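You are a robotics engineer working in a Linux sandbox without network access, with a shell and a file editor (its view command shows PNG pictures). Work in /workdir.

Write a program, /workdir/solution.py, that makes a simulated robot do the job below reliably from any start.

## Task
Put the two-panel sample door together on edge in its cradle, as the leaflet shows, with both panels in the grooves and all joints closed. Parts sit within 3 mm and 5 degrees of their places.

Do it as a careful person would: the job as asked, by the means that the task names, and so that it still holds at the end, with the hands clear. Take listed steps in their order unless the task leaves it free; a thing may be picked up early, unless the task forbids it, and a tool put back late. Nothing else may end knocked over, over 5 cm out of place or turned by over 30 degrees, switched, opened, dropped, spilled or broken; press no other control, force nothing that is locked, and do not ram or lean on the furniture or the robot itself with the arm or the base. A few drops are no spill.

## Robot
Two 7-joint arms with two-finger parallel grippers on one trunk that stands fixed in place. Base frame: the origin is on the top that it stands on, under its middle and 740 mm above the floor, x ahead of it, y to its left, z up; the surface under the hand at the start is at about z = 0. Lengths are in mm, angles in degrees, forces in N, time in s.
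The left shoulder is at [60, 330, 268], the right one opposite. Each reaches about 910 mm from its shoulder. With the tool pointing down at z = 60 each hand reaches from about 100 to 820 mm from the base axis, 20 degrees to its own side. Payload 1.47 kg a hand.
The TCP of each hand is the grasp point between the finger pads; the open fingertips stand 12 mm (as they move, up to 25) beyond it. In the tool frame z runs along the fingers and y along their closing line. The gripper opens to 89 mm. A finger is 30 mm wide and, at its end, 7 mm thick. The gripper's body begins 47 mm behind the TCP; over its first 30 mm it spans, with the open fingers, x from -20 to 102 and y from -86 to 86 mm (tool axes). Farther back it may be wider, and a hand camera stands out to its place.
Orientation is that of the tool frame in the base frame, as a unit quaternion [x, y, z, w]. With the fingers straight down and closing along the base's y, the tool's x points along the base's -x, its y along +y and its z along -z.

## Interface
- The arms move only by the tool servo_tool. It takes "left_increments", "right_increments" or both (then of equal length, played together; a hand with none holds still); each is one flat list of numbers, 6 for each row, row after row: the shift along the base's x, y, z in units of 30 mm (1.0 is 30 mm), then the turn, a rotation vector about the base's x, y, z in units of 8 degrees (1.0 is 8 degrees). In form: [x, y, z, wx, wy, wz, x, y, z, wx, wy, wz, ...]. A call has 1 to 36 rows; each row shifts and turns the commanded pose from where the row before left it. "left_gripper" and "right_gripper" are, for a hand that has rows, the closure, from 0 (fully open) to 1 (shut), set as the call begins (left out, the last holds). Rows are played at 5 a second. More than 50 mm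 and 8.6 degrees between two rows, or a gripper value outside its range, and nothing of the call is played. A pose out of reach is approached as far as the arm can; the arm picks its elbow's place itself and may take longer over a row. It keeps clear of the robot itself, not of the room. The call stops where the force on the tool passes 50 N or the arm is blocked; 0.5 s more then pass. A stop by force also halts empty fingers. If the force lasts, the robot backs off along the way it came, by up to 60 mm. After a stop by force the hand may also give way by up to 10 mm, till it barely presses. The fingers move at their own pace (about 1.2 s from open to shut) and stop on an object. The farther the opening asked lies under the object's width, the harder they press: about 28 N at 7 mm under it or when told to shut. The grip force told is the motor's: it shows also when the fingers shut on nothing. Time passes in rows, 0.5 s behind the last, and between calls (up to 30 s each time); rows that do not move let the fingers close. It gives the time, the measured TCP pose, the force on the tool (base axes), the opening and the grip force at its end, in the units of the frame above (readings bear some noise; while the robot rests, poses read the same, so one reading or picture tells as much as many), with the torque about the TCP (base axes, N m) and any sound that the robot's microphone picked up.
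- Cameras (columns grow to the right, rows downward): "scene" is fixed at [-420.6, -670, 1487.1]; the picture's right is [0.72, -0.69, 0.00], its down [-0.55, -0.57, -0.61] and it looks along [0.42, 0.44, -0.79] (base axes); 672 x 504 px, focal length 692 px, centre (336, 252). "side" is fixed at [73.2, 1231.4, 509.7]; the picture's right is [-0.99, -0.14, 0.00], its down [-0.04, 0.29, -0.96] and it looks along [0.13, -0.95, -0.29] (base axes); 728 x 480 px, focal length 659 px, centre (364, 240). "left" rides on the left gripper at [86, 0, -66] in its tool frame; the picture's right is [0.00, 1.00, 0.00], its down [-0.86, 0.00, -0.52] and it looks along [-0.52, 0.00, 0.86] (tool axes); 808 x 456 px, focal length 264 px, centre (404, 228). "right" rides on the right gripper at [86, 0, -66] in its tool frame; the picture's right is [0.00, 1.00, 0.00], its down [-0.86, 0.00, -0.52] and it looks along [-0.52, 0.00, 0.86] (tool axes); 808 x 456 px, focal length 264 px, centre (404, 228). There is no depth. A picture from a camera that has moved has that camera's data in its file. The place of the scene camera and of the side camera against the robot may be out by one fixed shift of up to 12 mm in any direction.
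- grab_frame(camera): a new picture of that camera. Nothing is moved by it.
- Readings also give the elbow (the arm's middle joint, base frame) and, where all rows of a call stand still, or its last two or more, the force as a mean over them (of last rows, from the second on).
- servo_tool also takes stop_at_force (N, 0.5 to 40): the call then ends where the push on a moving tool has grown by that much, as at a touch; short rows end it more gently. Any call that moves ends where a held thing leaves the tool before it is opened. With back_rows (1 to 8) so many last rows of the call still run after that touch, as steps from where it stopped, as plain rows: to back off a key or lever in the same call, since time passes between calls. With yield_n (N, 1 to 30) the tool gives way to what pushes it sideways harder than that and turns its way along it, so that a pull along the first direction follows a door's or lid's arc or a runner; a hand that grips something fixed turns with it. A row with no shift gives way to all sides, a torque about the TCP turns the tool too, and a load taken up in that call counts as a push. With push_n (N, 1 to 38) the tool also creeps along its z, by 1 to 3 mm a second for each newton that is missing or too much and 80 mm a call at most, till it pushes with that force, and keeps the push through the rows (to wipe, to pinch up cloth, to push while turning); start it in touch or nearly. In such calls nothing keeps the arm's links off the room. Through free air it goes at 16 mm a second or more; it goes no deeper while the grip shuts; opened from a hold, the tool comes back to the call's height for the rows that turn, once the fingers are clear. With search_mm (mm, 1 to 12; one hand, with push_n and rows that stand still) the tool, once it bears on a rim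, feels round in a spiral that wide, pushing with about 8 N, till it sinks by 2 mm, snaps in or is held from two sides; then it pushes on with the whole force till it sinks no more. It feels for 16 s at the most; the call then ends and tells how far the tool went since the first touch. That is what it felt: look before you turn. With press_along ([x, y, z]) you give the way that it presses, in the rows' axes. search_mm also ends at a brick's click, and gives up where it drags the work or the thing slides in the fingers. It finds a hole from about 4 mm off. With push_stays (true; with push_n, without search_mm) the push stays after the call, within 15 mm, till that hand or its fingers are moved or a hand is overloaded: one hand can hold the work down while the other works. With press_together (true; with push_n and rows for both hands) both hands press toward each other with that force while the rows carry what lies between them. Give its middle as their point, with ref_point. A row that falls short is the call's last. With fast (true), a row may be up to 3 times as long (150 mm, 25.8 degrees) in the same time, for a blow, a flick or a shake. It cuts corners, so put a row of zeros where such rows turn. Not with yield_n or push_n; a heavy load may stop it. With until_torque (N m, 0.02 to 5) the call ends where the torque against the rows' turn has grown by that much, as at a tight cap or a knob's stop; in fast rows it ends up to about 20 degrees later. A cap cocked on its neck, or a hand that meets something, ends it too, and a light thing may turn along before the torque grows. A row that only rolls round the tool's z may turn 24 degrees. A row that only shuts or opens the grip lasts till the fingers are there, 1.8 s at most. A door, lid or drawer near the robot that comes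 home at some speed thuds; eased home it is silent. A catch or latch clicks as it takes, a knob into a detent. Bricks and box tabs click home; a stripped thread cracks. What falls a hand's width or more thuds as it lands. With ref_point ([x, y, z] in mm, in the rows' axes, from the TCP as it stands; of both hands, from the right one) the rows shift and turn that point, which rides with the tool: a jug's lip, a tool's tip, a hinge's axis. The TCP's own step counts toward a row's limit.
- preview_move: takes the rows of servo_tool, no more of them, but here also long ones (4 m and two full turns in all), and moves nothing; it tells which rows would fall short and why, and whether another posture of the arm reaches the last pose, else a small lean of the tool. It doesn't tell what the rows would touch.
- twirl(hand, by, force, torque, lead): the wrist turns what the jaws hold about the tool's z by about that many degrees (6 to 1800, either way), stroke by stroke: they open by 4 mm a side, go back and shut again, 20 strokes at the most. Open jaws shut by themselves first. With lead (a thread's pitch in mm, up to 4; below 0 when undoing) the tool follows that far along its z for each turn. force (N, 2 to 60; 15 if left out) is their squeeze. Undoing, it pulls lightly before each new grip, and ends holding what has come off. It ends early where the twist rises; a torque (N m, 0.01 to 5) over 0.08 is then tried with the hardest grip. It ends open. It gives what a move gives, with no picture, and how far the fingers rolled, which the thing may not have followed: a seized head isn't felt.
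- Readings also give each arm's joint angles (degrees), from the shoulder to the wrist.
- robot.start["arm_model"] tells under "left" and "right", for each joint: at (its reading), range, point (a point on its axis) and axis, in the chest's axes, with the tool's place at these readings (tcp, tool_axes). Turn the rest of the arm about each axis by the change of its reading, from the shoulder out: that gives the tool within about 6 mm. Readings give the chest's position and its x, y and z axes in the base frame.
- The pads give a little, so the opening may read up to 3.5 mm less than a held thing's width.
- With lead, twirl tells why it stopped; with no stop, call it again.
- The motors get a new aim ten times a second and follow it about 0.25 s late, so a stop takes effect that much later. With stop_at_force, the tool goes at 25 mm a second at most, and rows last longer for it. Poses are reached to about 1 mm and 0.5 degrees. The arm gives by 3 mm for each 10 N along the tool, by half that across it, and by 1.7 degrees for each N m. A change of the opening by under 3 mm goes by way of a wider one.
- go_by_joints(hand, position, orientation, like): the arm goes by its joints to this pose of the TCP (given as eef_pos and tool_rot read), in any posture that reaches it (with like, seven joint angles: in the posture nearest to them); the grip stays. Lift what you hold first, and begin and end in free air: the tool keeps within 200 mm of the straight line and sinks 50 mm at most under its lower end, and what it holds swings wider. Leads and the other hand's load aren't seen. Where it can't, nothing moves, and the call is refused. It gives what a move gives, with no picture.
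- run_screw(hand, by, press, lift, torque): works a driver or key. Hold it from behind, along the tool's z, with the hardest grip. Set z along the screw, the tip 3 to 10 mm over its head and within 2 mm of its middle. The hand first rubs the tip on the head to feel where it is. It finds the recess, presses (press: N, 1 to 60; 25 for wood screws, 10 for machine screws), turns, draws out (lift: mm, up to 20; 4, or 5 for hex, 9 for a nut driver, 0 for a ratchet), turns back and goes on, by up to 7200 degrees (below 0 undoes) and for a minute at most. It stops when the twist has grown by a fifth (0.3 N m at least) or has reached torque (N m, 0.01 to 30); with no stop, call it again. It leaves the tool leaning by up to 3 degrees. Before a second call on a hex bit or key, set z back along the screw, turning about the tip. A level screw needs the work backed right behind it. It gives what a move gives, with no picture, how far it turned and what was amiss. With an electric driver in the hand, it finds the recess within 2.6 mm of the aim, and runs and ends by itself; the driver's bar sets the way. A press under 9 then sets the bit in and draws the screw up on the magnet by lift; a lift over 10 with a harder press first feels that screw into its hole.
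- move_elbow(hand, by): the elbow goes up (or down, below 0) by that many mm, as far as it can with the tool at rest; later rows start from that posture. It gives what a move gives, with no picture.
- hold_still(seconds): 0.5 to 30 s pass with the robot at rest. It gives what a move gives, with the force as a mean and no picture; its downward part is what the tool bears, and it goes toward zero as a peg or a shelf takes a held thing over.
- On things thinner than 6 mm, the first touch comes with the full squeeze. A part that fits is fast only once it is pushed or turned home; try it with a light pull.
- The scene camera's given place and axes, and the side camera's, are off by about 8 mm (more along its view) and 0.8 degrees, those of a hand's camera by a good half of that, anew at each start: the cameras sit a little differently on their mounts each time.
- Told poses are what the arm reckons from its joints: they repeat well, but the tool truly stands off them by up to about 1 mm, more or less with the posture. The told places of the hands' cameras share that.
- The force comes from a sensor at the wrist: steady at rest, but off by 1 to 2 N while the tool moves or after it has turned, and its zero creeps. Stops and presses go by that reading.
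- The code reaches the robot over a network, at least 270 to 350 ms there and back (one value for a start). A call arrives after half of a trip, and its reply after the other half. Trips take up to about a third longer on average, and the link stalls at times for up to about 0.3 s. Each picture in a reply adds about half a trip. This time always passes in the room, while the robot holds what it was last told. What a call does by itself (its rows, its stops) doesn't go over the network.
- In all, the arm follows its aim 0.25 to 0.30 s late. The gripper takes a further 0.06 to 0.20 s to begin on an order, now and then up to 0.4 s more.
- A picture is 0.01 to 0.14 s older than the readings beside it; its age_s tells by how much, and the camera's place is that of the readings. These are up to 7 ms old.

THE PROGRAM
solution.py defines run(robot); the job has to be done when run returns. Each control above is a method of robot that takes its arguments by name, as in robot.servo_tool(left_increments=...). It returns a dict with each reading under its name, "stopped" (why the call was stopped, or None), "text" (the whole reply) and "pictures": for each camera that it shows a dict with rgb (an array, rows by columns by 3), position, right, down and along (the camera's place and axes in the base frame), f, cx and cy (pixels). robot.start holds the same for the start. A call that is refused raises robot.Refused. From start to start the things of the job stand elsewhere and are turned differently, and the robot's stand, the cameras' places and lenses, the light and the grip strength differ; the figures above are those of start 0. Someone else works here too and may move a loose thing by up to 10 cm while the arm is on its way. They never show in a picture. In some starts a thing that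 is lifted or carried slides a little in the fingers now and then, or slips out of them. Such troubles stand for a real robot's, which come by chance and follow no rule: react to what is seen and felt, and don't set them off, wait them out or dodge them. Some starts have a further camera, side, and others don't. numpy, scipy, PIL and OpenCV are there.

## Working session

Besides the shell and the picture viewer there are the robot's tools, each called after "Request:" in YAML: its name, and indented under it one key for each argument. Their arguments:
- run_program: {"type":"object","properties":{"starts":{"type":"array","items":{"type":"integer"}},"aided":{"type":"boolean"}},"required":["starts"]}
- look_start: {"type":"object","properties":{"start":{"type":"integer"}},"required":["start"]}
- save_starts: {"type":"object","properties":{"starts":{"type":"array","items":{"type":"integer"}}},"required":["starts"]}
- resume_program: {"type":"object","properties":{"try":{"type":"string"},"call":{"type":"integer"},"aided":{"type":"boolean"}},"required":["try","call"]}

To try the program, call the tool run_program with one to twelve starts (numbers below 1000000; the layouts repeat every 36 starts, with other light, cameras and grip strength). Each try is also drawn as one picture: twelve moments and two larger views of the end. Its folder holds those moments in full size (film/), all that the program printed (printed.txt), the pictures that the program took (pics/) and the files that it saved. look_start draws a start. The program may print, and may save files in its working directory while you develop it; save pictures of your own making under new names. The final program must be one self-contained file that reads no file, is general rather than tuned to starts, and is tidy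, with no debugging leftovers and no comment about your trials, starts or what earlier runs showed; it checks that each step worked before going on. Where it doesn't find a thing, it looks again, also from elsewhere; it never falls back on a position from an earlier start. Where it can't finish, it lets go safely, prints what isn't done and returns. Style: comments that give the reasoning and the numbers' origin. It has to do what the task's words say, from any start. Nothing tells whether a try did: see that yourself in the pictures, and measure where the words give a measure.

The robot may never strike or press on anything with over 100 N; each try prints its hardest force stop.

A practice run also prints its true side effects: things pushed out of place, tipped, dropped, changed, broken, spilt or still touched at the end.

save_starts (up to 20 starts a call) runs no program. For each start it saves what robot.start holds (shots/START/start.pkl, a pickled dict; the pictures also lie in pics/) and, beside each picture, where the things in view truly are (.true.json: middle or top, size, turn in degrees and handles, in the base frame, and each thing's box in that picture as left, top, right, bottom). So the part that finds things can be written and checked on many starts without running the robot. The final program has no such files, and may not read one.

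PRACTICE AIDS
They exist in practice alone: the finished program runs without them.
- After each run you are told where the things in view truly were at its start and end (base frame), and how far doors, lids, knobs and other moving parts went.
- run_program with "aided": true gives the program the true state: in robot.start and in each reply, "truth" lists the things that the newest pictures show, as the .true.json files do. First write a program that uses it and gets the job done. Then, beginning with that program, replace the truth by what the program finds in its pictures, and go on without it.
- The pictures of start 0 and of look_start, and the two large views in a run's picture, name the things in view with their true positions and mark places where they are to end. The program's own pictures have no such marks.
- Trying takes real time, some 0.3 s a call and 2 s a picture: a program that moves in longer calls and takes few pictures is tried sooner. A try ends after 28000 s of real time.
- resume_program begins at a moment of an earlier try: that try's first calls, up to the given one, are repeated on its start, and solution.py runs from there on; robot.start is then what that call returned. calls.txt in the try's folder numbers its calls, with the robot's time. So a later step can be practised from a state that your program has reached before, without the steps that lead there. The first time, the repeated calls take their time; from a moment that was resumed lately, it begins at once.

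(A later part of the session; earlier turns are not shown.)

```bash
cd /workdir && cat src/8_job.py
```

```text
# ----------------------------------------------------------------------------------------------
# The job.
# ----------------------------------------------------------------------------------------------

# A place in the door: the part's pose in the cradle's frame, and how far above that it first
# meets anything. They are listed in the leaflet's order.
Seat = namedtuple("Seat", "name shape pose travel")
STILE_TOP = CRADLE_FLOOR + 2 * HALF_WIDE
RAIL_HEIGHT, PANEL_HEIGHT = STILE_TOP + SHOULDER, STILE_TOP - GROOVE_DEPTH + HALF_PANEL[2]
TENON = TENON_TIP - SHOULDER
PANEL_TRAVEL, RACK_TRAVEL = GROOVE_DEPTH + SHOULDER + TENON_TIP, 20
SEATS = [
    Seat("bottom stile", STILE, pose((STILE_TOP - HALF_WIDE) * EZ), CHEEK_TOP - CRADLE_FLOOR),
    Seat("middle rail", TWIN_RAIL, pose(RAIL_HEIGHT * EZ), TENON),
    Seat("right end rail", END_RAIL, pose((0, -RAIL_PITCH, RAIL_HEIGHT)), TENON),
    Seat("left end rail", END_RAIL, pose((0, RAIL_PITCH, RAIL_HEIGHT), turn(EZ, 180)), TENON),
    Seat("left panel", PANEL, pose((0, RAIL_PITCH / 2, PANEL_HEIGHT)), PANEL_TRAVEL),
    Seat("right panel", PANEL, pose((0, -RAIL_PITCH / 2, PANEL_HEIGHT)), PANEL_TRAVEL),
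    Seat("top stile", STILE, pose((RAIL_HEIGHT + SHOULDER + HALF_WIDE) * EZ, turn(EY, 180)), TENON)]
PATIENCE = 6                # setbacks in a row after which the job is given up
MOST_STEPS = 60             # seven if all goes well; a fallen panel takes up to ten more
HOVER = 12                  # height above first contact at which a held part is measured
# Offsets for one try after another, along the pads and across them. The eased ends of tenons
# and panels find their slots from 2 off.
PECKS = [(0, 0), (0, 0), (2, 0), (-2, 0), (0, 1.5), (0, -1.5), (0, 0), (4, 0), (-4, 0), (0, 0)]


def misfit(part, goal):
    """How far a part is from a goal pose, or from a half turn of it that is as good."""
    return min((apart(part.pose, goal @ twin) for twin in part.shape.twins),
               key=lambda entry: entry[1])


class Job:
    def __init__(self, robot):
        self.bench = Bench(robot)
        self.plan = None        # the latest transfer

    def goal(self, seat):
        return self.bench.cradle.pose @ seat.pose

    def occupant(self, seat):
        """The part that sits in a seat, within the task's 3 mm and 5 degrees."""
        for part in self.bench.having(seat.shape):
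            distance, angle = misfit(part, self.goal(seat))
            if distance < 2.6 and angle < 4:
                return part
        return None

    def seated(self):
        return [part for part in map(self.occupant, SEATS) if part]

    def loose(self):
        seated = self.seated()
        return [part for part in self.bench.parts() if part not in seated]

    def uppermost(self, part):
        """The part itself, or the top one of those that lie on it."""
        for _ in SEATS:
            over = [other for other in self.loose() if other is not part
                    and lies_over(other, part) and not lies_over(part, other)]
            if not over:
                break
            part = over[0]
        return part

    def advance(self, seat):
        """Do the next thing toward filling a seat."""
        bench = self.bench
        candidates = [part for part in self.loose() if part.shape is seat.shape]
        if not candidates:
            raise Trouble(f"the {seat.name} is nowhere to be seen")
        in_cradle = [part for part in self.loose()
                     if (np.abs(carry(inverse(bench.cradle.pose), part.points())[:, :2])
                         < (HALF_THICK + 8, STILE_END + 8)).all(1).any()]
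        # A panel that leans on the frame pushes that out of true, so it has to go first.
        in_cradle.sort(key=lambda part: part.shape is not PANEL)
        # The groove of the right stile already points the right way.
        candidates.sort(key=lambda part: (self.uppermost(part) is not part) - (part in in_cradle)
                        - 2 * (part.shape is STILE) * part.pose[2, 2] * seat.pose[2, 2]
                        + (part.shape is PANEL and abs(part.pose[2, 0]) > 0.3) / 2)
        for wanted in candidates:
            in_the_way = [part for part in in_cradle if wanted not in in_cradle[:1]]
            part = self.uppermost((in_the_way + [wanted])[0])
            log("== advance", seat.name, NAMES[part.shape], part.place, "wanted" if part is wanted else "in the way", "tilt %.0f" % np.degrees(np.arccos(min(1, abs(part.pose[2, 0])))))  # DEV
            if self.handle(part, seat if part is wanted else None):
                return
        raise Trouble("a part lies where no grasp gets it")

    def handle(self, part, seat):
        """Take a part to a seat or a step toward it, or with no seat just out of the way.
        Returns whether there was a way to."""
        expected = part.pose
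        self.bench.inspect(part)
        if part in self.seated() or apart(expected, part.pose)[1] > 90:
            return True     # it has sprung back, or its groove faces the other way: choose anew
        if self.bench.unsure and not self.bench.setbacks:
            raise Trouble("something nearby has moved")
        plan = seat and self.plan_seating(part, part.pose, seat)
        if plan:
            self.pick(part, plan)
            self.insert(part, plan)
            return True
        return (self.lay_aside(part, self.resting_poses(part, seat), seat)
                or (part.shape is PANEL and self.retrieve(part, seat)) or self.make_room(part))

    def plan_seating(self, part, origin, seat):
        grasps = grasps_of(part.shape)
        usable = with_room(self.bench.room([part]), origin, grasps[grasps.firm])[0]
        return plan_transfer(self.bench, part, origin, usable, self.goal(seat), seat.travel)

    def retrieve(self, panel, seat):
        """Do the next thing toward getting a fallen panel into a seat, or else into the rack.
        Returns whether there was anything to do."""
        goals = [(self.goal(seat), seat.travel)] if seat else []
        goals += [(slot, RACK_TRAVEL) for slot in self.resting_poses(panel)]
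        plan = plan_retrieval(self.bench, panel, goals)
        if isinstance(plan, Shift):
            self.come_over(plan.hand, plan.stroke, panel)
            shift_panel(panel, plan)
        elif plan:
            self.pick(panel, plan)
            self.insert(panel, plan)
        return plan is not None

    def resting_poses(self, part, seat=None):
        """Poses of a part on free stretches of the table, the handiest first."""
        bench, shape = self.bench, part.shape
        if shape is PANEL:      # once it lies flat, no grasp gets it again
            slots = [rack.pose @ slot for rack in bench.having(RACK) for slot in RACK_SLOTS]
            others = [other for other in bench.parts() if other is not part]
            return [slot for slot in slots if not sunk(Body(PANEL, slot), others, 1)]
        along = part.pose[:3, shape.high.argmax()]
        level = unit(along * (1, 1, 0) if abs(along[2]) < 0.9 else part.pose[:3, 0] * (1, 1, 0))
        axes = Rotation.align_vectors(level, along)[0].as_matrix() @ part.pose[:3, :3]
        roll = np.degrees(np.arctan2(np.cross(axes[:, 0], EZ) @ level, axes[2, 0])) % 90
        # On the nearest face, or as it leans now; it then settles when the fingers open.
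        rests = [turn(level, by) @ axes for by in (roll, roll - 90) if abs(by) < 65]
        rests += [axes] if 10 < roll < 80 else []
        if shape is STILE and seat and len(rests) == 1 and axes[2, 2] * seat.pose[2, 2] < 0.5:
            rests = [turn(EX, 90)]      # stood on end, it can be taken again any way round
        rests = np.array([pose(-(shape.corners @ rest[2]).min() * EZ, rest) for rest in rests])
        low, high = bench.extent
        spots = grid(np.arange(150, high[0], 40), np.arange(low[1], high[1], 40), [0])
        poses = pose(spots[:, None], turn(EZ, np.arange(0, 360, 45))).reshape(-1, 1, 4, 4) @ rests
        poses = poses.reshape(-1, 4, 4)
        gaps = bench.free_room(part, poses, 30)
        reach = np.min([np.abs(length(poses[:, :2, 3] - hand.arm.shoulder[:2]) - 400)
                        for hand in bench.hands], 0)
        costs = (reach / 150 + length(poses[:, :3, 3] - part.place) / 300 - gaps / 20
                 + bench.random.random(len(poses)))
        return poses[gaps > 25][np.argsort(costs[gaps > 25])]

    def plan_aside(self, part, poses, seat):
        """A transfer to one of some poses, from which the part can go on to its seat, if any."""
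        found = []
        usable = with_room(self.bench.room([part]), part.pose, grasps_of(part.shape))[0]
        for where in poses[:40]:
            plan = plan_transfer(self.bench, part, part.pose, usable, where, RACK_TRAVEL)
            if not plan:
                continue
            cost = plan.cost
            if seat and is_square(plan.grasp.pose):
                onward = self.plan_seating(part, plan.goal, seat)
                cost += onward.cost if onward else 20
            found.append((cost, plan))
            if min(found, key=first)[0] < 5 + len(found) / 2:       # good enough by now
                break
        return min(found, key=first)[1] if found else None

    def make_room(self, part):
        """Lay aside a neighbour of a part that no grasp gets where it lies."""
        balls, wanted = part_balls(part.shape, part.pose), 150 if part.shape is PANEL else 50
        gaps = [(ball_gap(balls, part_balls(other.shape, other.pose)), other)
                for other in self.loose() if other is not part and other.shape is not PANEL]
        for gap, other in sorted(gaps, key=first):
            if gap < wanted and self.uppermost(other) is other:
                self.bench.inspect(other)
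                poses = self.resting_poses(other)
                far_enough = ball_gap(moved(poses, part_balls(other.shape)), balls) > wanted + 10
                if self.lay_aside(other, poses[far_enough], None):
                    return True
        return False

    def lay_aside(self, part, poses, seat):
        plan = self.plan_aside(part, poses, seat)
        if plan:
            self.pick(part, plan)
            if part.shape is PANEL:
                self.insert(part, plan)
            else:
                self.set_down(plan.hand, plan.goal, plan.place)
        return plan is not None

    def confirm(self, hand, part):
        """Make sure by one picture that nobody has moved the part."""
        if self.bench.has_gone([hand.snap()], part):
            self.bench.forget(part)
            raise Trouble("a part is no longer where it was")

    def come_over(self, hand, stroke, part):
        hand.other.park()
        hand.open_to(stroke.opening)
        hand.travel(stroke.joints)
        self.confirm(hand, part)

    def pick(self, part, plan):
        self.plan, hand = plan, plan.hand
        tool = [*plan.tipping, plan.origin @ plan.grasp.pose][0]
        log("  pick", hand.name, "cost", plan.cost, "tcp", plan.grasp.pose[:3, 3], "z", plan.grasp.pose[:3, 2], "width", plan.grasp.width, "to", plan.goal[:3, 3].round(), plan.pick.opening, plan.place.opening)  # DEV
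        self.come_over(hand, plan.pick, part)
        if hand.slide(tool, 5, stop_at_force=8) and apart(hand.tool, tool)[0] > 3:
            raise Trouble("the fingers met something on their way down")
        self.confirm(hand, part)
        if len(plan.tipping):
            tip_up(hand, plan.tipping)
        hand.width = plan.grasp.width * plan.grasp.firm     # in other grasps the part may roll
        hand.open_to(hand.width - 12)
        if not hand.gripping() or hand.opening > plan.grasp.width + 2:
            raise Trouble("the fingers didn't close on the part")
        hand.held, hand.grip = part, squared(inverse(hand.tool) @ plan.origin)
        for other in self.loose():
            if other is not part and lies_over(other, part):
                # One's tenon is caught in the other's groove: draw them apart first.
                away = unit((part.place - other.place) * (1, 1, 0))
                hand.slide(shifted(hand.aim, 14 * away + 0.5 * EZ), 4, stop_at_force=8)
        # Out by the way it came, unless the part would then brush past something.
        ways = np.array([straight_way(hand.aim, end, 8)[2:]
                         for end in (raised(hand.aim, LIFT), shifted(hand.aim, LIFT * EZ))])
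        gaps = self.bench.room().gap(moved(ways, hand.tool_balls()), 0, -FAR).min(1)
        if hand.slide(ways[gaps.argmax(), -1], 5, stop_at_force=15):
            raise Trouble("the part didn't come up freely")

    def look_at_door(self, hand, watched):
        """Pictures by a hand, and by the other if it watches, lined up on the cradle."""
        views = [hand.snap()] + ([hand.other.snap()] if watched else [])
        fit(views, {}, self.bench.bodies, anchors=[self.bench.cradle])
        return views

    def measure_held(self, hand, watched):
        """Find the held part in fresh pictures, which are returned."""
        part = hand.held
        part.pose = hand.tool @ hand.grip
        views = self.look_at_door(hand, watched)
        hand.check_hold()
        # The pads leave it three ways to slide: along their faces, and about their normal.
        closing = np.abs(hand.grip[1, :3]) > 0.7
        spread = np.r_[np.where(closing, 0.5, 6), np.where(closing, 6, 0.2)]
        others = [body for body in self.bench.bodies if body is not part]
        guess, pivot = hand.tool @ squared(hand.grip), inverse(hand.grip)[:3, 3]
        wider = np.where(spread > 1, 3 * spread, spread)
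        seen = (find_near(views, part.shape, guess, others, spread, pivot)
                or find_near(views, part.shape, guess, others, wider, pivot))
        if seen is None:
            raise Trouble("the held part doesn't show where it should")
        shown = fit(views, {seen: spread}, others, 2)[seen] < 2.5       # the rest stays as it was
        change = difference(pose(), inverse(part.pose) @ seen.pose) * shown
        log("  held", len(views), "moved", difference(part.pose, seen.pose), "share", seen.share, "shown", shown * 1, *[v.tweak for v in views])  # DEV
        part.pose = part.pose @ nudge(change)
        hand.grip = inverse(hand.tool) @ part.pose
        return views

    def bring_watcher(self, hand, goal, directions):
        """Send the other hand's camera to see the held part, and its way to a goal, from about
        one of some directions. Returns whether it found a place."""
        way = hand.arm.follow(hand.joints, goal @ inverse(hand.grip))
        postures = [hand.joints] + ([] if way is None else list(way[::-3]))
        shape = hand.held.shape
        corners = grid(*zip(shape.low, shape.high))
        points = np.r_[carry(hand.tool @ hand.grip, corners), carry(goal, corners) - 40 * EZ]
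        ways = [bearing(azimuth, up) for azimuth in range(0, 360, 15) for up in (15, 30, 45)]
        eyes = [(3 - 3 * facing + distance / 150, points.mean(0) + distance * way)
                for way in ways if (facing := np.dot(directions, way).max()) > 0.15
                for distance in (250, 320, 400, 500)]
        vantages = hand.other.vantages(points, eyes, hand.other.planner(postures))
        log("  watcher", [round(float(v[0]), 1) for v in vantages])  # DEV
        return any(hand.other.reach(joints, margin)
                   for margin in (30, 18) for _, joints in vantages[:4])

    def check_grooves(self, hand):
        """While the grooves are in doubt, look at those sides of a held rail that were hidden."""
        bench, rail = self.bench, hand.held
        for side in np.tile(np.abs(rail.grooves).argsort(), 2):
            if bench.read_grooves()[1] < SURE and abs(rail.grooves[side]) < SURE:
                where = hand.tool @ hand.grip
                normal = where[:3, 1] * both(1)[side]
                if self.bring_watcher(hand, where, [turn(EZ, bench.random.normal(0, 15)) @ normal]):
                    rail.grooves += groove_signs(self.measure_held(hand, True), rail, bench.bodies)
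                    log("  grooves in hand", side, rail.grooves)  # DEV
        is_twin = bench.read_grooves()[0] is rail
        if is_twin != (rail.shape is TWIN_RAIL) or not (is_twin or rail.grooves.argmax() == 1):
            raise Trouble("a rail's grooves aren't where they seemed to be")

    def lower(self, hand, aim, travel, watched):
        """Lower a held part onto an aim; returns whether it has arrived, by feel and by sight."""
        part, home = hand.held, aim @ inverse(hand.grip)
        if part.shape is PANEL:
            # A corner that lands on a tenon turns the panel in the fingers with no force to
            # feel, and it would go on to lever that rail out: look once it has just entered.
            entered = (travel - 7) * EZ
            hand.slide(shifted(home, entered), 2.5, stop_at_force=4)
            self.measure_held(hand, watched)
            if (np.divide(apart(part.pose, shifted(aim, entered)), (3.5, 1.5)) > 1).any():
                return False
        # The arm gives by up to 8 before the push has grown to 10 N.
        if not hand.slide(shifted(home, -8 * EZ), 2.5, stop_at_force=10):
            hand.slide(hand.tool, 4)
        log("  inserted", difference(home, hand.tool))  # DEV
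        if not -4 < hand.tool[2, 3] - home[2, 3] < 2:
            return False
        part.pose = aim
        return not self.bench.has_gone(self.look_at_door(hand, watched), part)

    def insert(self, part, plan):
        """Bring a held part over its seat, line it up by sight and lower it home by feel."""
        bench, hand = self.bench, plan.hand
        hand.travel(plan.place.joints)
        if part.shape in RAILS:
            self.check_grooves(hand)
        # A slide in the fingers shows best along the pads' normal.
        watched = self.bring_watcher(hand, plan.goal, both(hand.tool[:3, 1]))
        above = (plan.travel + HOVER) * EZ
        closing = unit(hand.tool[:3, 1] * (1, 1, 0))
        for sideways, inward in PECKS:
            before = hand.grip
            self.measure_held(hand, watched)
            aim = shifted(plan.goal, sideways * np.cross(closing, EZ) + inward * closing)
            hover = shifted(aim, above) @ inverse(hand.grip)
            hand.slide(hover, 4)
            if (np.divide(apart(before, hand.grip), (5, 2)) > 1).any():
                continue        # so large a correction wants another look
            if self.lower(hand, aim, plan.travel, watched):
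                break
            hand.slide(hover, 8)
        else:
            raise Trouble("a part doesn't go in")
        self.release(hand, plan.place.opening, plan.goal)
        views = self.look_at_door(hand, watched)
        fit(views, {part: SNUG}, bench.bodies)
        log("  seated", difference(plan.goal, part.pose), np.round(support(views, part, bench.bodies)))  # DEV

    def release(self, hand, opening, where):
        hand.held.pose, hand.held = where, None
        hand.open_to(opening)
        hand.slide(raised(hand.aim, LIFT), 12)

    def set_down(self, hand, where, stroke):
        hand.travel(stroke.joints)
        home = where @ inverse(hand.grip)
        if not hand.slide(shifted(home, 25 * EZ), 5, stop_at_force=5):
            hand.slide(shifted(home, -16 * EZ), 2.5, stop_at_force=5)
        self.release(hand, stroke.opening, where)
        self.bench.unsure.append(where[:3, 3])

    def let_go(self, hand):
        """Put a held part back where it came from or, failing that, right here by feel."""
        try:
            hand.slide(raised(hand.aim, 30), 5, stop_at_force=15)
            hand.other.park()
            self.set_down(hand, self.plan.origin, self.plan.pick)
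        except Trouble as trouble:
            log("TROUBLE while putting back", trouble)  # DEV
            if hand.held and hand.gripping():
                part, hand.held = hand.held, None
                hand.slide(shifted(hand.aim, -hand.aim[2, 3] * EZ), 4, stop_at_force=4)
                hand.held = part

    def recover(self):
        """Get the hands empty and clear after a step has failed."""
        bench = self.bench
        for hand in bench.hands:
            if hand.held and hand.gripping():
                self.let_go(hand)
            if hand.held or hand.reading("grip_force") > 5:
                hand.open_to(hand.opening + 12)
            if hand.held:
                hand.held.pose = hand.tool @ hand.grip
                bench.forget(hand.held)
                hand.held = None
            if bench.room().gap(moved(hand.tool, finger_balls(hand.opening)), table=110) < 25:
                bench.unsure.append(hand.tool[:3, 3])
                hand.slide(raised(hand.aim, LIFT), 5, stop_at_force=10)

    def empty_seats(self):
        return [seat for seat in SEATS if not (self.bench.cradle and self.occupant(seat))]

    def run(self):
        bench = self.bench
        # Pictures that show next to nothing may also leave a fit with nothing to work on.
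        failures = Trouble, bench.robot.Refused, ValueError, IndexError
        for _ in range(MOST_STEPS):
            try:
                if not bench.surveyed:
                    bench.survey()
                bench.search()
                bench.tell_rails_apart()
                if not self.empty_seats():
                    break
                self.advance(self.empty_seats()[0])
                bench.setbacks = 0
            except failures as trouble:
                log("TROUBLE", trouble if isinstance(trouble, Trouble) else "EXCEPTION " + __import__("traceback").format_exc())  # DEV
                bench.setbacks += 1
                with contextlib.suppress(*failures):
                    self.recover()
                if bench.setbacks == PATIENCE:
                    print(f"Giving up: {trouble}.")
                    break
        for hand in bench.hands:
            with contextlib.suppress(*failures):
                hand.park()


def run(robot):
    robot = Spy(robot)  # DEV
    job = Job(robot)
    job.run()
    wanting = [seat.name for seat in job.empty_seats()]
    print("Not in place: " + ", ".join(wanting) + "." if wanting else "The door is together.")
```

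```bash
cd /workdir && cat src/4_robot.py src/5_bench.py
```

```text
# ----------------------------------------------------------------------------------------------
# The robot: checked moves and aimed pictures.
# ----------------------------------------------------------------------------------------------

ROW_UNITS = np.array([30, 30, 30, 8, 8, 8])


class Trouble(Exception):
    """A step didn't go as planned. The job goes on from what a new look shows."""


class Hand:
    """One arm with its gripper and camera."""

    def __init__(self, name, bench):
        self.name, self.bench = name, bench
        self.arm = Arm(bench.state["arm_model"][name], bench.state["chest position"])
        self.camera = Camera(bench.state["pictures"][name], self.tool)
        self.aim = self.tool                    # the commanded pose, from which new rows count
        self.held, self.grip = None, None       # a body, and its pose in the tool frame
        self.width = 0                          # of that body, between the pads
        self.trail = []                         # the postures that it has passed through

    def reading(self, what):
        return np.array(self.bench.state[f"{self.name}_{what}"], float)

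    @property
    def tool(self):
        axes = Rotation.from_quat(self.reading("tool_rot")).as_matrix()
        return pose(self.reading("eef_pos"), axes)

    @property
    def joints(self):
        return self.reading("joint angles")

    @property
    def opening(self):
        return float(self.reading("opening").clip(0, FULL_OPENING))

    @property
    def other(self):
        return next(hand for hand in self.bench.hands if hand is not self)

    def tool_balls(self):
        load = [part_balls(self.held.shape, self.grip)] if self.held else []
        return np.concatenate([hand_balls(self.opening)] + load)

    def balls(self, joints):
        """The whole arm in a posture, with what it holds."""
        hand = moved(self.arm.tool(joints), self.tool_balls())
        return np.concatenate([self.arm.column, *self.arm.balls(joints), hand[hand[:, 3] > 5]])

    def planner(self, other_postures=None, without=()):
        """A planner among the things, with the other arm as it stands or in given postures."""
        others = [self.other.balls(joints) for joints in other_postures or [self.other.joints]]
        return Planner(self.arm, self.tool_balls(), self.bench.room(without),
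                       np.concatenate([MAST_BALLS, *others]))

    def approach(self, tools, opening, part):
        """The posture, within reach of the parked arm, from which the tool can run through some
        poses at a part; None if there is none."""
        planner = self.planner([PARKED], [part])
        planner.tool_balls = hand_balls(opening)
        stroke = planner.stroke(tools)
        if stroke and planner.path(PARKED, stroke[1], 18, self.bench.random):
            return stroke[1]
        return None

    def reach(self, goal, margin=30):
        """Go by the joints to a posture, round all that is known to be in the way. Returns
        whether there was such a way."""
        target = self.arm.tool(goal)
        for _ in range(3):
            if np.abs(goal - self.joints).max() < 25 and max(apart(self.aim, target)) < 2:
                return True
            search = partial(self.planner().path, self.joints, goal, margin, self.bench.random)
            # A random search may miss the one narrow way by which the arm has come.
            path = search() or search([PARKED, *self.trail[-15:], *self.arm.beaten[-15:]])
            if path is None:
                log("    NO PATH", margin, self.name, self.joints.round(1).tolist(), goal.round(1).tolist(), self.other.joints.round(1).tolist())  # DEV
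                return False
            here = path.pop(0)
            while path and np.abs(here - self.joints).max() < 25:       # else plan anew
                if self.leg(here, path[0]):
                    here = path.pop(0)
                else:
                    path.insert(0, (here + path[0]) / 2)
        return False

    def travel(self, goal):
        if not any(self.reach(goal, margin) for margin in (30, 22, 15, 12)):
            raise Trouble(f"the {self.name} arm finds no clear way")

    def leg(self, start, end):
        """Run the joints evenly from one posture to another. Returns False if that is too far
        for one go: go_by_joints won't bow out by 200 mm or sink by 50, so stay well inside."""
        tools = self.arm.tool(np.linspace(start, end, 15))
        tips, target = tools[:, :3, 3], tools[-1]
        bow = length(tips - np.linspace(tips[0], tips[-1], 15)).max()
        if bow > 110 or tips[[0, -1], 2].min() - tips[:, 2].min() > 25:
            return False
        try:
            stop = self.bench.call(
                "go_by_joints", hand=self.name, like=end.tolist(), position=tips[-1].tolist(),
                orientation=Rotation.from_matrix(target[:3, :3]).as_quat().tolist())
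            self.aim = self.tool if stop else target
        except self.bench.robot.Refused:
            log("    REFUSED", self.name, self.joints.round(1).tolist(), end.round(1).tolist(), self.other.joints.round(1).tolist(), self.opening, bool(self.held))  # DEV
            if np.abs(end - start).max() > 15:
                return False
            stop = self.slide(target)       # so short a leg is nearly straight
        log("    leg", self.name, target[:3, 3].round(), end.round(), "off %.0f" % np.abs(self.joints - end).max(), "open", self.opening, stop or "")  # DEV
        self.trail.append(start)
        self.check_hold()
        if stop and "left the tool" not in stop:
            # Something unknown stands ahead: fence it off, so as not to run into it again.
            ahead = self.tool[:3, 3] + 90 * unit(tips[-1] - self.tool[:3, 3])
            self.bench.fences.append((pose(ahead), np.array([-50, -50, -FAR]), np.full(3, 50)))
            self.bench.unsure.append(ahead)
            raise Trouble(f"the {self.name} arm was stopped on its way")
        return True

    def gripping(self):
        """Whether the fingers still press on what they took. The pads give by up to 3.5 mm."""
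        return self.reading("grip_force") > 5 and self.opening > max(self.width - 5, 1.5)

    def check_hold(self):
        if self.held and not self.gripping():
            raise Trouble("a part has slipped out of the fingers")

    def park(self):
        if not self.reach(PARKED):
            if not self.other.held:     # that arm may be what bars the way
                self.other.reach(PARKED)
            self.travel(PARKED)

    def slide(self, target, step=20, **options):
        """Move the tool straight to a pose, by `step` mm a row; returns why it stopped, if so."""
        six = difference(self.aim, target)
        count = int(max(length(six[:3]) / step, length(six[3:]) / min(step, 6))) + 1
        for done in range(0, count, 36):
            rows = (six / count / ROW_UNITS).tolist() * min(36, count - done)
            stop = self.bench.call("servo_tool", **{f"{self.name}_increments": rows}, **options)
            log("    slide", self.name, six.round(1), "left", difference(self.tool, target).round(1), "F", self.reading("wrist_force"), "open", self.opening, stop or "")  # DEV
            if stop:
                break
        if stop and "on the row's line" in stop:
            share = (self.tool - self.aim)[:3, 3] @ six[:3] / (six[:3] @ six[:3] + 0.1)
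            self.aim = between(self.aim, target, np.clip(share, 0, 1))
        else:
            self.aim = self.tool if stop else target
        self.check_hold()
        return stop

    def press(self, tools, force, direction, **options):
        """Play the steps between some tool poses while the tool keeps pushing in a direction;
        returns why it stopped, if so."""
        rows = np.array([difference(*pair) for pair in zip(tools, tools[1:])]) / ROW_UNITS
        for some in np.array_split(rows, (len(rows) + 35) // 36):
            stop = self.bench.call("servo_tool", push_n=force, press_along=direction.tolist(),
                                   **{f"{self.name}_increments": some.ravel().tolist()}, **options)
            log("    press", self.name, (some.sum(0) * ROW_UNITS).round(1), "left", difference(self.tool, tools[-1]).round(1), "F", self.reading("wrist_force"), stop or "")  # DEV
            self.aim = self.tool
            if stop:
                return stop
        return None

    def open_to(self, opening):
        closure = float(np.clip(1 - opening / FULL_OPENING, 0, 1))
        self.bench.call("servo_tool", **{f"{self.name}_increments": [0] * 6,
                                         f"{self.name}_gripper": closure})
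        log("    open_to", opening, "->", self.opening, "grip", self.reading("grip_force"), "F", self.reading("wrist_force"))  # DEV

    def snap(self):
        self.bench.call("hold_still", seconds=0.5)      # the picture must match the told pose
        picture = self.bench.robot.grab_frame(camera=self.name)["pictures"][self.name]
        covers = [MAST_BALLS]
        for hand in self.bench.hands:
            covers += [hand.arm.column, hand.arm.balls(hand.joints)[1] - (0, 0, 0, 8),
                       moved(hand.tool, hand_balls(hand.opening))]
        record("view", self.name, picture, np.concatenate(covers), self.bench.state, [(NAMES[b.shape], b.pose) for b in self.bench.bodies])  # DEV
        view = View(self.camera, picture, np.concatenate(covers))
        self.bench.notice(view)
        return view

    def vantages(self, points, eyes, planner):
        """Costs and postures for the best few of some looks at a set of points, the best first.

        eyes: pairs of a cost and a place for the camera.
        """
        target, best = points.mean(0), []
        for wish, eye in sorted(eyes, key=first):
            if len(best) == 8:
                break
            sight = np.c_[np.linspace(target + 45 * unit(eye - target), eye, 40), np.zeros(40)]
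            if min(planner.room.gap(sight), ball_gap(sight, planner.robot_balls),
                   ball_gap(sight, self.arm.column)) < 2:
                continue
            found = []
            for roll in range(0, 360, 30):
                tool = self.camera.tool_pose(eye, target, roll)
                if planner.room.gap(moved(tool, planner.tool_balls)) > 28:
                    missed = 1 - self.camera.takes_in(tool, points).mean()
                    found += [(wish + cost + 4 * missed, joints) for cost, joints
                              in planner.ranked_postures(tool, self.joints, margin=22)[:1]]
            best += sorted(found, key=first)[:1]
        return sorted(best, key=first)
# ----------------------------------------------------------------------------------------------
# The bench: what is known of the things, and the looks that keep it up to date.
# ----------------------------------------------------------------------------------------------

# Camera places (x, y) and the spots they look at, for a first look at all that the arms reach.
OVERVIEW = {
    "left": [(500, 130, 380, 200), (240, 50, 300, 130), (300, 350, 300, 350),
             (530, 450, 390, 450), (430, 740, 360, 640), (170, 660, 260, 620)],
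    "right": [(170, -580, 280, -480), (480, -520, 380, -420), (300, -280, 330, -280),
              (530, -180, 390, -150), (220, -50, 330, -50), (380, 150, 380, 150)]}
OVERVIEW_HEIGHT = 470       # the fingers then pass 70 above the leaflet, the tallest thing
SURE = 1.2                  # evidence that settles the grooves; one clear look gives about 0.9
KIT = (STILE, 2), (PANEL, 2), (RAIL, 3)


def block(xs, ys, zs):
    """A box along the base's axes, for a Room."""
    return (pose(), *np.array([xs, ys, zs], float).T)


class Bench:
    """The robot and what is known of the things around it."""

    def __init__(self, robot):
        self.robot, self.state = robot, robot.start
        self.random = np.random.default_rng(0)
        self.hands = [Hand("left", self), Hand("right", self)]
        self.bodies, self.cradle, self.overview = [], None, []
        self.extent = np.outer(both(FAR), (1, 1))       # the table's least and greatest x and y
        self.surveyed = False
        self.lost = []          # parts as they lay when they were last seen
        self.unsure = []        # places where something seems to have changed
        self.setbacks = 0       # steps that have failed in a row
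        # Till they have been seen, anything may stand on the table, and a wall right behind it.
        self.fences = [block((200, FAR), both(FAR), (0, 275)),
                       block((680, FAR), both(FAR), (0, FAR))]

    def call(self, control, **arguments):
        """Run one of the robot's controls; returns why it was stopped, or None."""
        self.state = getattr(self.robot, control)(**arguments)
        watch(self, control)  # DEV
        return self.state["stopped"]

    def room(self, without=()):
        without = [*without, *(hand.held for hand in self.hands)]
        return Room(self.fences + [(body.pose @ frame, low, high)
                                   for body in self.bodies if body not in without
                                   for frame, low, high in body.shape.boxes])

    def free_room(self, part, poses, rim=0):
        """For poses of a part on the table, its least gap to other things, to a rim along the
        table's edge and to a wider one round the robot's feet."""
        balls, (low, high) = moved(poses, part_balls(part.shape)), self.extent
        robot = np.concatenate([MAST_BALLS[:4]] + [hand.arm.column[:1] for hand in self.hands])
        inside = np.minimum(balls[..., :2] - low, high - balls[..., :2]).min((1, 2))
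        return np.min([self.room([part]).gap(balls, table=-FAR), inside - rim,
                       ball_gap(balls, robot) - rim - 30], 0)

    def having(self, *shapes):
        return [body for body in self.bodies if body.shape in shapes]

    def parts(self):
        return self.having(STILE, PANEL, *RAILS)

    def missing(self):
        """The shapes of which not all parts are known, and how many of each are wanting."""
        wanting = [(shape, count - len(self.having(*(RAILS if shape is RAIL else [shape]))))
                   for shape, count in KIT]
        return [(shape, count) for shape, count in wanting if count > 0]

    def look_over(self, jitter=0):
        """Pictures of the whole table. Their rolls differ, which lets the mounts be measured."""
        views = []
        for hand in self.hands:
            hand.other.park()
            used = np.zeros(3)
            for x, y, *spot in OVERVIEW[hand.name]:
                eye = np.r_[self.random.normal((x, y), jitter), OVERVIEW_HEIGHT]
                planner, found = hand.planner(), []
                for roll in range(0, 360, 30):
                    tool = hand.camera.tool_pose(eye, np.r_[spot, 0], roll)
                    if planner.room.gap(moved(tool, planner.tool_balls)) > 25:
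                        found += [(cost + used @ tool[:3, 1] / 2, joints) for cost, joints
                                  in planner.ranked_postures(tool, hand.joints, margin=20)[:1]]
                if found:
                    hand.travel(min(found, key=first)[1])
                    views.append(hand.snap())
                    used += hand.tool[:3, 1]
        return views

    def look(self, target, direction, distance, hands=None, leeway=25):
        """A picture of a target from about a direction, by whichever hand gets there best.

        Returns a list of that one view, or an empty one if there is no such place.
        """
        sides = unit(np.cross(direction, (0.01, 0.02, 1))) @ turn(direction, np.arange(0, 360, 45))
        eyes = [(off / 20 + 2 * (far - 1), target + far * distance * turn(side, off) @ direction)
                for far in (1, 1.25, 1.6) for off in (0, leeway / 2, leeway)
                for side in sides[:8 if off else 1]]
        found = []
        for hand in hands or self.hands:
            must_park = np.abs(hand.other.joints - PARKED).max() > 25
            found += [(cost + 0.5 * must_park, hand, joints) for cost, joints
                      in hand.vantages(target[None], eyes, hand.planner([PARKED]))]
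        for _, hand, joints in sorted(found, key=first)[:6]:
            hand.other.park()
            if hand.reach(joints) or hand.reach(joints, 18):
                return [hand.snap()]
            hand.park()     # it may be hemmed in where it is
        log("  no look at", target, direction)  # DEV
        return []

    def look_round(self, target, count, elevation, distance, hands=None):
        azimuth = self.random.uniform(0, 360)
        return [view for i in range(count) for view in
                self.look(target, bearing(azimuth + 360 * i / count, elevation), distance, hands)]

    def lines(self, views):
        """The lines in space at this job's end of the table; another job's things lie beyond."""
        lines = lines_in_space(views)
        middles, (low, high) = lines.mean(1)[:, :2], self.extent
        return lines[(np.abs(lines - self.cradle.place) < 610).all((1, 2))
                     & (np.abs(middles - middles.clip(low, high)) < 40).all(1)]

    def survey(self):
        """Find the cradle, measure the cameras' mounts on it, and find all the rest."""
        for hand in self.hands:
            hand.slide(shifted(hand.aim, max(0, 350 - hand.aim[2, 3]) * EZ))
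        views, cameras = self.overview, [hand.camera for hand in self.hands]
        for jitter in (0, 40):
            views += self.look_over(jitter)
            calibrate(views)
            self.bodies = find(views, lines_in_space(views), CRADLE, [])
            if not self.bodies:
                continue
            self.cradle = self.bodies[0]
            if self.cradle.pose[0, 0] < 0:
                self.cradle.pose = self.cradle.pose @ CRADLE.twins[1]
            fit(views, {self.cradle: UPRIGHT}, [], 2, cameras=cameras)
            self.measure_table()
            lines = self.lines(views)
            for shape in (LEAFLET, BLOCK, RACK):
                self.bodies += find(views, lines, shape, self.bodies)
            if len(self.bodies) == len(FIXTURES) and self.having(LEAFLET)[0].share > 0.5:
                break
        if len(self.having(CRADLE, LEAFLET)) < 2:
            raise Trouble("the cradle or its leaflet is nowhere to be seen")
        self.find_parts(views, lines)
        self.fence_in()
        # Close pictures pin the mounts down along the view, where the high ones can't.
        close = [view for hand in self.hands[::-1]
                 for view in self.look_round(self.cradle.place, 3, 55, 250, [hand])]
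        spreads = {body: UPRIGHT if body.shape in FIXTURES else LOOSE
                   for body in self.having(CRADLE, STILE, RAIL)}
        for reach in (4, 2):
            fit(views + close, spreads, self.bodies, reach, cameras=cameras)
        self.surveyed = True
        log("surveyed", [c.error for c in cameras], self.extent, *[(NAMES[b.shape], b.place.round(1)) for b in self.bodies])  # DEV

    def measure_table(self):
        """Find how far the blue top extends round the cradle."""
        spots = self.cradle.place + grid(range(-500, 600, 10), range(-570, 800, 10), [0])
        blue = 0
        for view in self.overview:
            cells, in_view = view.sight(spots)
            blue = blue + (in_view & (view.tint(cells) < 0.04))
        self.extent = np.percentile(spots[blue >= 3, :2], (0.5, 99.5), axis=0)

    def fence_in(self):
        """The wall stands at the table's far edge. The next job begins 595 to the right of the
        cradle, with a low jig in front and its own leaflet behind."""
        self.fences = [block((self.extent[1, 0], FAR), both(FAR), (0, FAR)),
                       block((150, FAR), (-FAR, self.extent[0, 1] - 22), (0, 45)),
                       block((330, FAR), (-FAR, self.extent[0, 1] - 100), (0, 275))]

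    def find_parts(self, views, lines):
        """Add the missing parts that the views show."""
        for rack, slot in itertools.product(self.having(RACK), RACK_SLOTS):
            # A panel in a slot of the rack can only lean, and slide along the slot.
            if len(self.having(PANEL)) < 2:
                panel = find_near(views, PANEL, rack.pose @ slot, self.bodies,
                                  (1.5, 6, 0.1, 0.05, 3, 0.5), pivot=(0, 0, -62))
                self.bodies += [panel] if panel and panel.share > 0.58 else []
        for shape, count in self.missing():
            self.bodies += find(views, lines, shape, self.bodies, count)
        # A rail that has merely been nudged has its grooves where they were.
        for rail, old, twin in itertools.product(self.having(RAIL), self.lost, RAIL.twins):
            if old.shape in RAILS and max(apart(rail.pose @ twin, old.pose)) < 15:
                rail.shape, rail.pose, rail.grooves = old.shape, rail.pose @ twin, old.grooves

    def has_gone(self, views, part):
        """Whether pictures that should show a part, to within a few mm, fail to do so."""
        trial = Body(part.shape, part.pose)
        others = [body for body in self.bodies if body is not part]
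        views = [view for view in views if length(view.eye - part.place) < 600]
        fit(views, {trial: SNUG}, others, 6)
        shown, expected = support(views, trial, others)
        if expected > 50 and shown < 0.5 * expected: log("  doubt", NAMES[part.shape], part.place, len(views), round(shown), expected, difference(part.pose, trial.pose))  # DEV
        return expected > 50 and (shown < 0.33 * expected or apart(part.pose, trial.pose)[0] > 4)

    def notice(self, view):
        """Note where a part on the table seems to have gone."""
        self.unsure += [part.place for part in self.parts()
                        if all(hand.held is not part for hand in self.hands)
                        and self.has_gone([view], part)]

    def forget(self, part):
        log("  FORGET", NAMES[part.shape], part.place)  # DEV
        self.bodies.remove(part)
        self.lost.append(part)
        self.unsure.append(part.place)

    def revise(self, views):
        """Bring the things that some pictures show up to date."""
        for leaflet in self.having(LEAFLET):        # it stands loose, and a falling part shifts it
            if support(views, leaflet, self.bodies)[1] > 300:       # about two whole outlines
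                others = [body for body in self.bodies if body is not leaflet]
                seen = find_near(views, LEAFLET, leaflet.pose, others, UPRIGHT / 4)
                log("  leaflet", seen and difference(leaflet.pose, seen.pose))  # DEV
                leaflet.pose = (seen or leaflet).pose
        for part in self.parts():
            if self.has_gone(views, part):
                self.forget(part)
        if self.missing():
            self.find_parts(views, self.lines(views))
        if len(self.having(PANEL)) < 2:
            # Against the leaflet's grey, a panel shows only from close by.
            for leaflet in self.having(LEAFLET):
                self.unsure += list(carry(leaflet.pose, grid([-20], both(110), [0])))

    def search(self):
        """Look round wherever something seems to have changed, and then, for as long as a part
        is missing, all over the table."""
        visited = np.full((1, 2), FAR)
        for attempt in range(8):
            places = [place[:2] for place in self.unsure if length(visited - place[:2]).min() > 130]
            if places:
                visited = np.r_[visited, places[:1]]
                views = self.look_round(np.r_[places[0], 20], 5, 62, 400)
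            elif self.missing() and attempt < len(visited) + 1:
                views = self.look_over(40)
            else:
                break
            if len(views) > 2:
                self.revise(views)
            log("searched", places[:1], *[(NAMES[b.shape], b.place.round(1)) for b in self.parts()])  # DEV
        self.unsure = []

    def inspect(self, part, hands=None):
        """Measure a part closely, from both sides."""
        # The looks go across its length; aslant at a panel's faces or a standing rail's edges.
        along = part.pose[:3, part.shape.high.argmax()]
        across, up = unit(np.cross(along, EZ)), EZ
        if abs(along[2]) > 0.7:
            across = unit(part.pose[:3, 1 if part.shape in RAILS else 0] * (1, 1, 0))
            up = EZ + 0.6 * np.cross(EZ, across * np.sign(across[0]))
        distance = 230 if part.shape is STILE else 190
        views = [view for side in both(1) for view in
                 self.look(part.place, unit(side * across + up), distance, hands)]
        if len(views) < 2:
            views += self.look_round(part.place, 3, 65, distance + 40)
        others = [body for body in self.bodies if body is not part]
        seen = find_near(views, part.shape, part.pose, others, (2, 2, 2, 1, 1, 1))
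        log("  recheck", NAMES[part.shape], len(views), part.place, seen and (difference(part.pose, seen.pose), round(seen.share, 2)))  # DEV
        if seen is None:
            self.forget(part)
            raise Trouble("a part is no longer where it was")
        part.pose = seen.pose
        if part.shape is STILE:     # to the edge fit, the wood's grain may pass for the groove
            part.grooves += groove_signs(views, part, self.bodies)
            log("  stile grooves", part.grooves)  # DEV
            part.face_groove()
            fit(views, {part: SNUG}, others, 2)
        return views

    def read_grooves(self):
        """The rail that most likely has two grooves, and by how much evidence that reading, with
        the likelier side for each of the others, beats the next best."""
        rails = self.having(*RAILS)
        gains = np.array([rail.grooves.min() for rail in rails] + [0.0] * (3 - len(rails)))
        twin = (rails + [None] * 3)[gains.argmax()]
        return twin, min([np.ptp(np.sort(gains)[-2:])]
                         + [np.ptp(rail.grooves) for rail in rails if rail is not twin])

    def tell_rails_apart(self):
        """Look at the sides of new rails, and name all by the grooves seen so far."""
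        for rail in self.having(RAIL):
            rail.grooves = groove_signs(self.inspect(rail), rail, self.bodies)
            rail.shape = END_RAIL
        twin = self.read_grooves()[0]
        for rail in self.having(*RAILS):
            rail.shape = TWIN_RAIL if rail is twin else END_RAIL
            if rail is not twin:
                rail.face_groove()
        log("grooves", *[(r.place.round(), r.grooves) for r in self.having(*RAILS)])  # DEV
```

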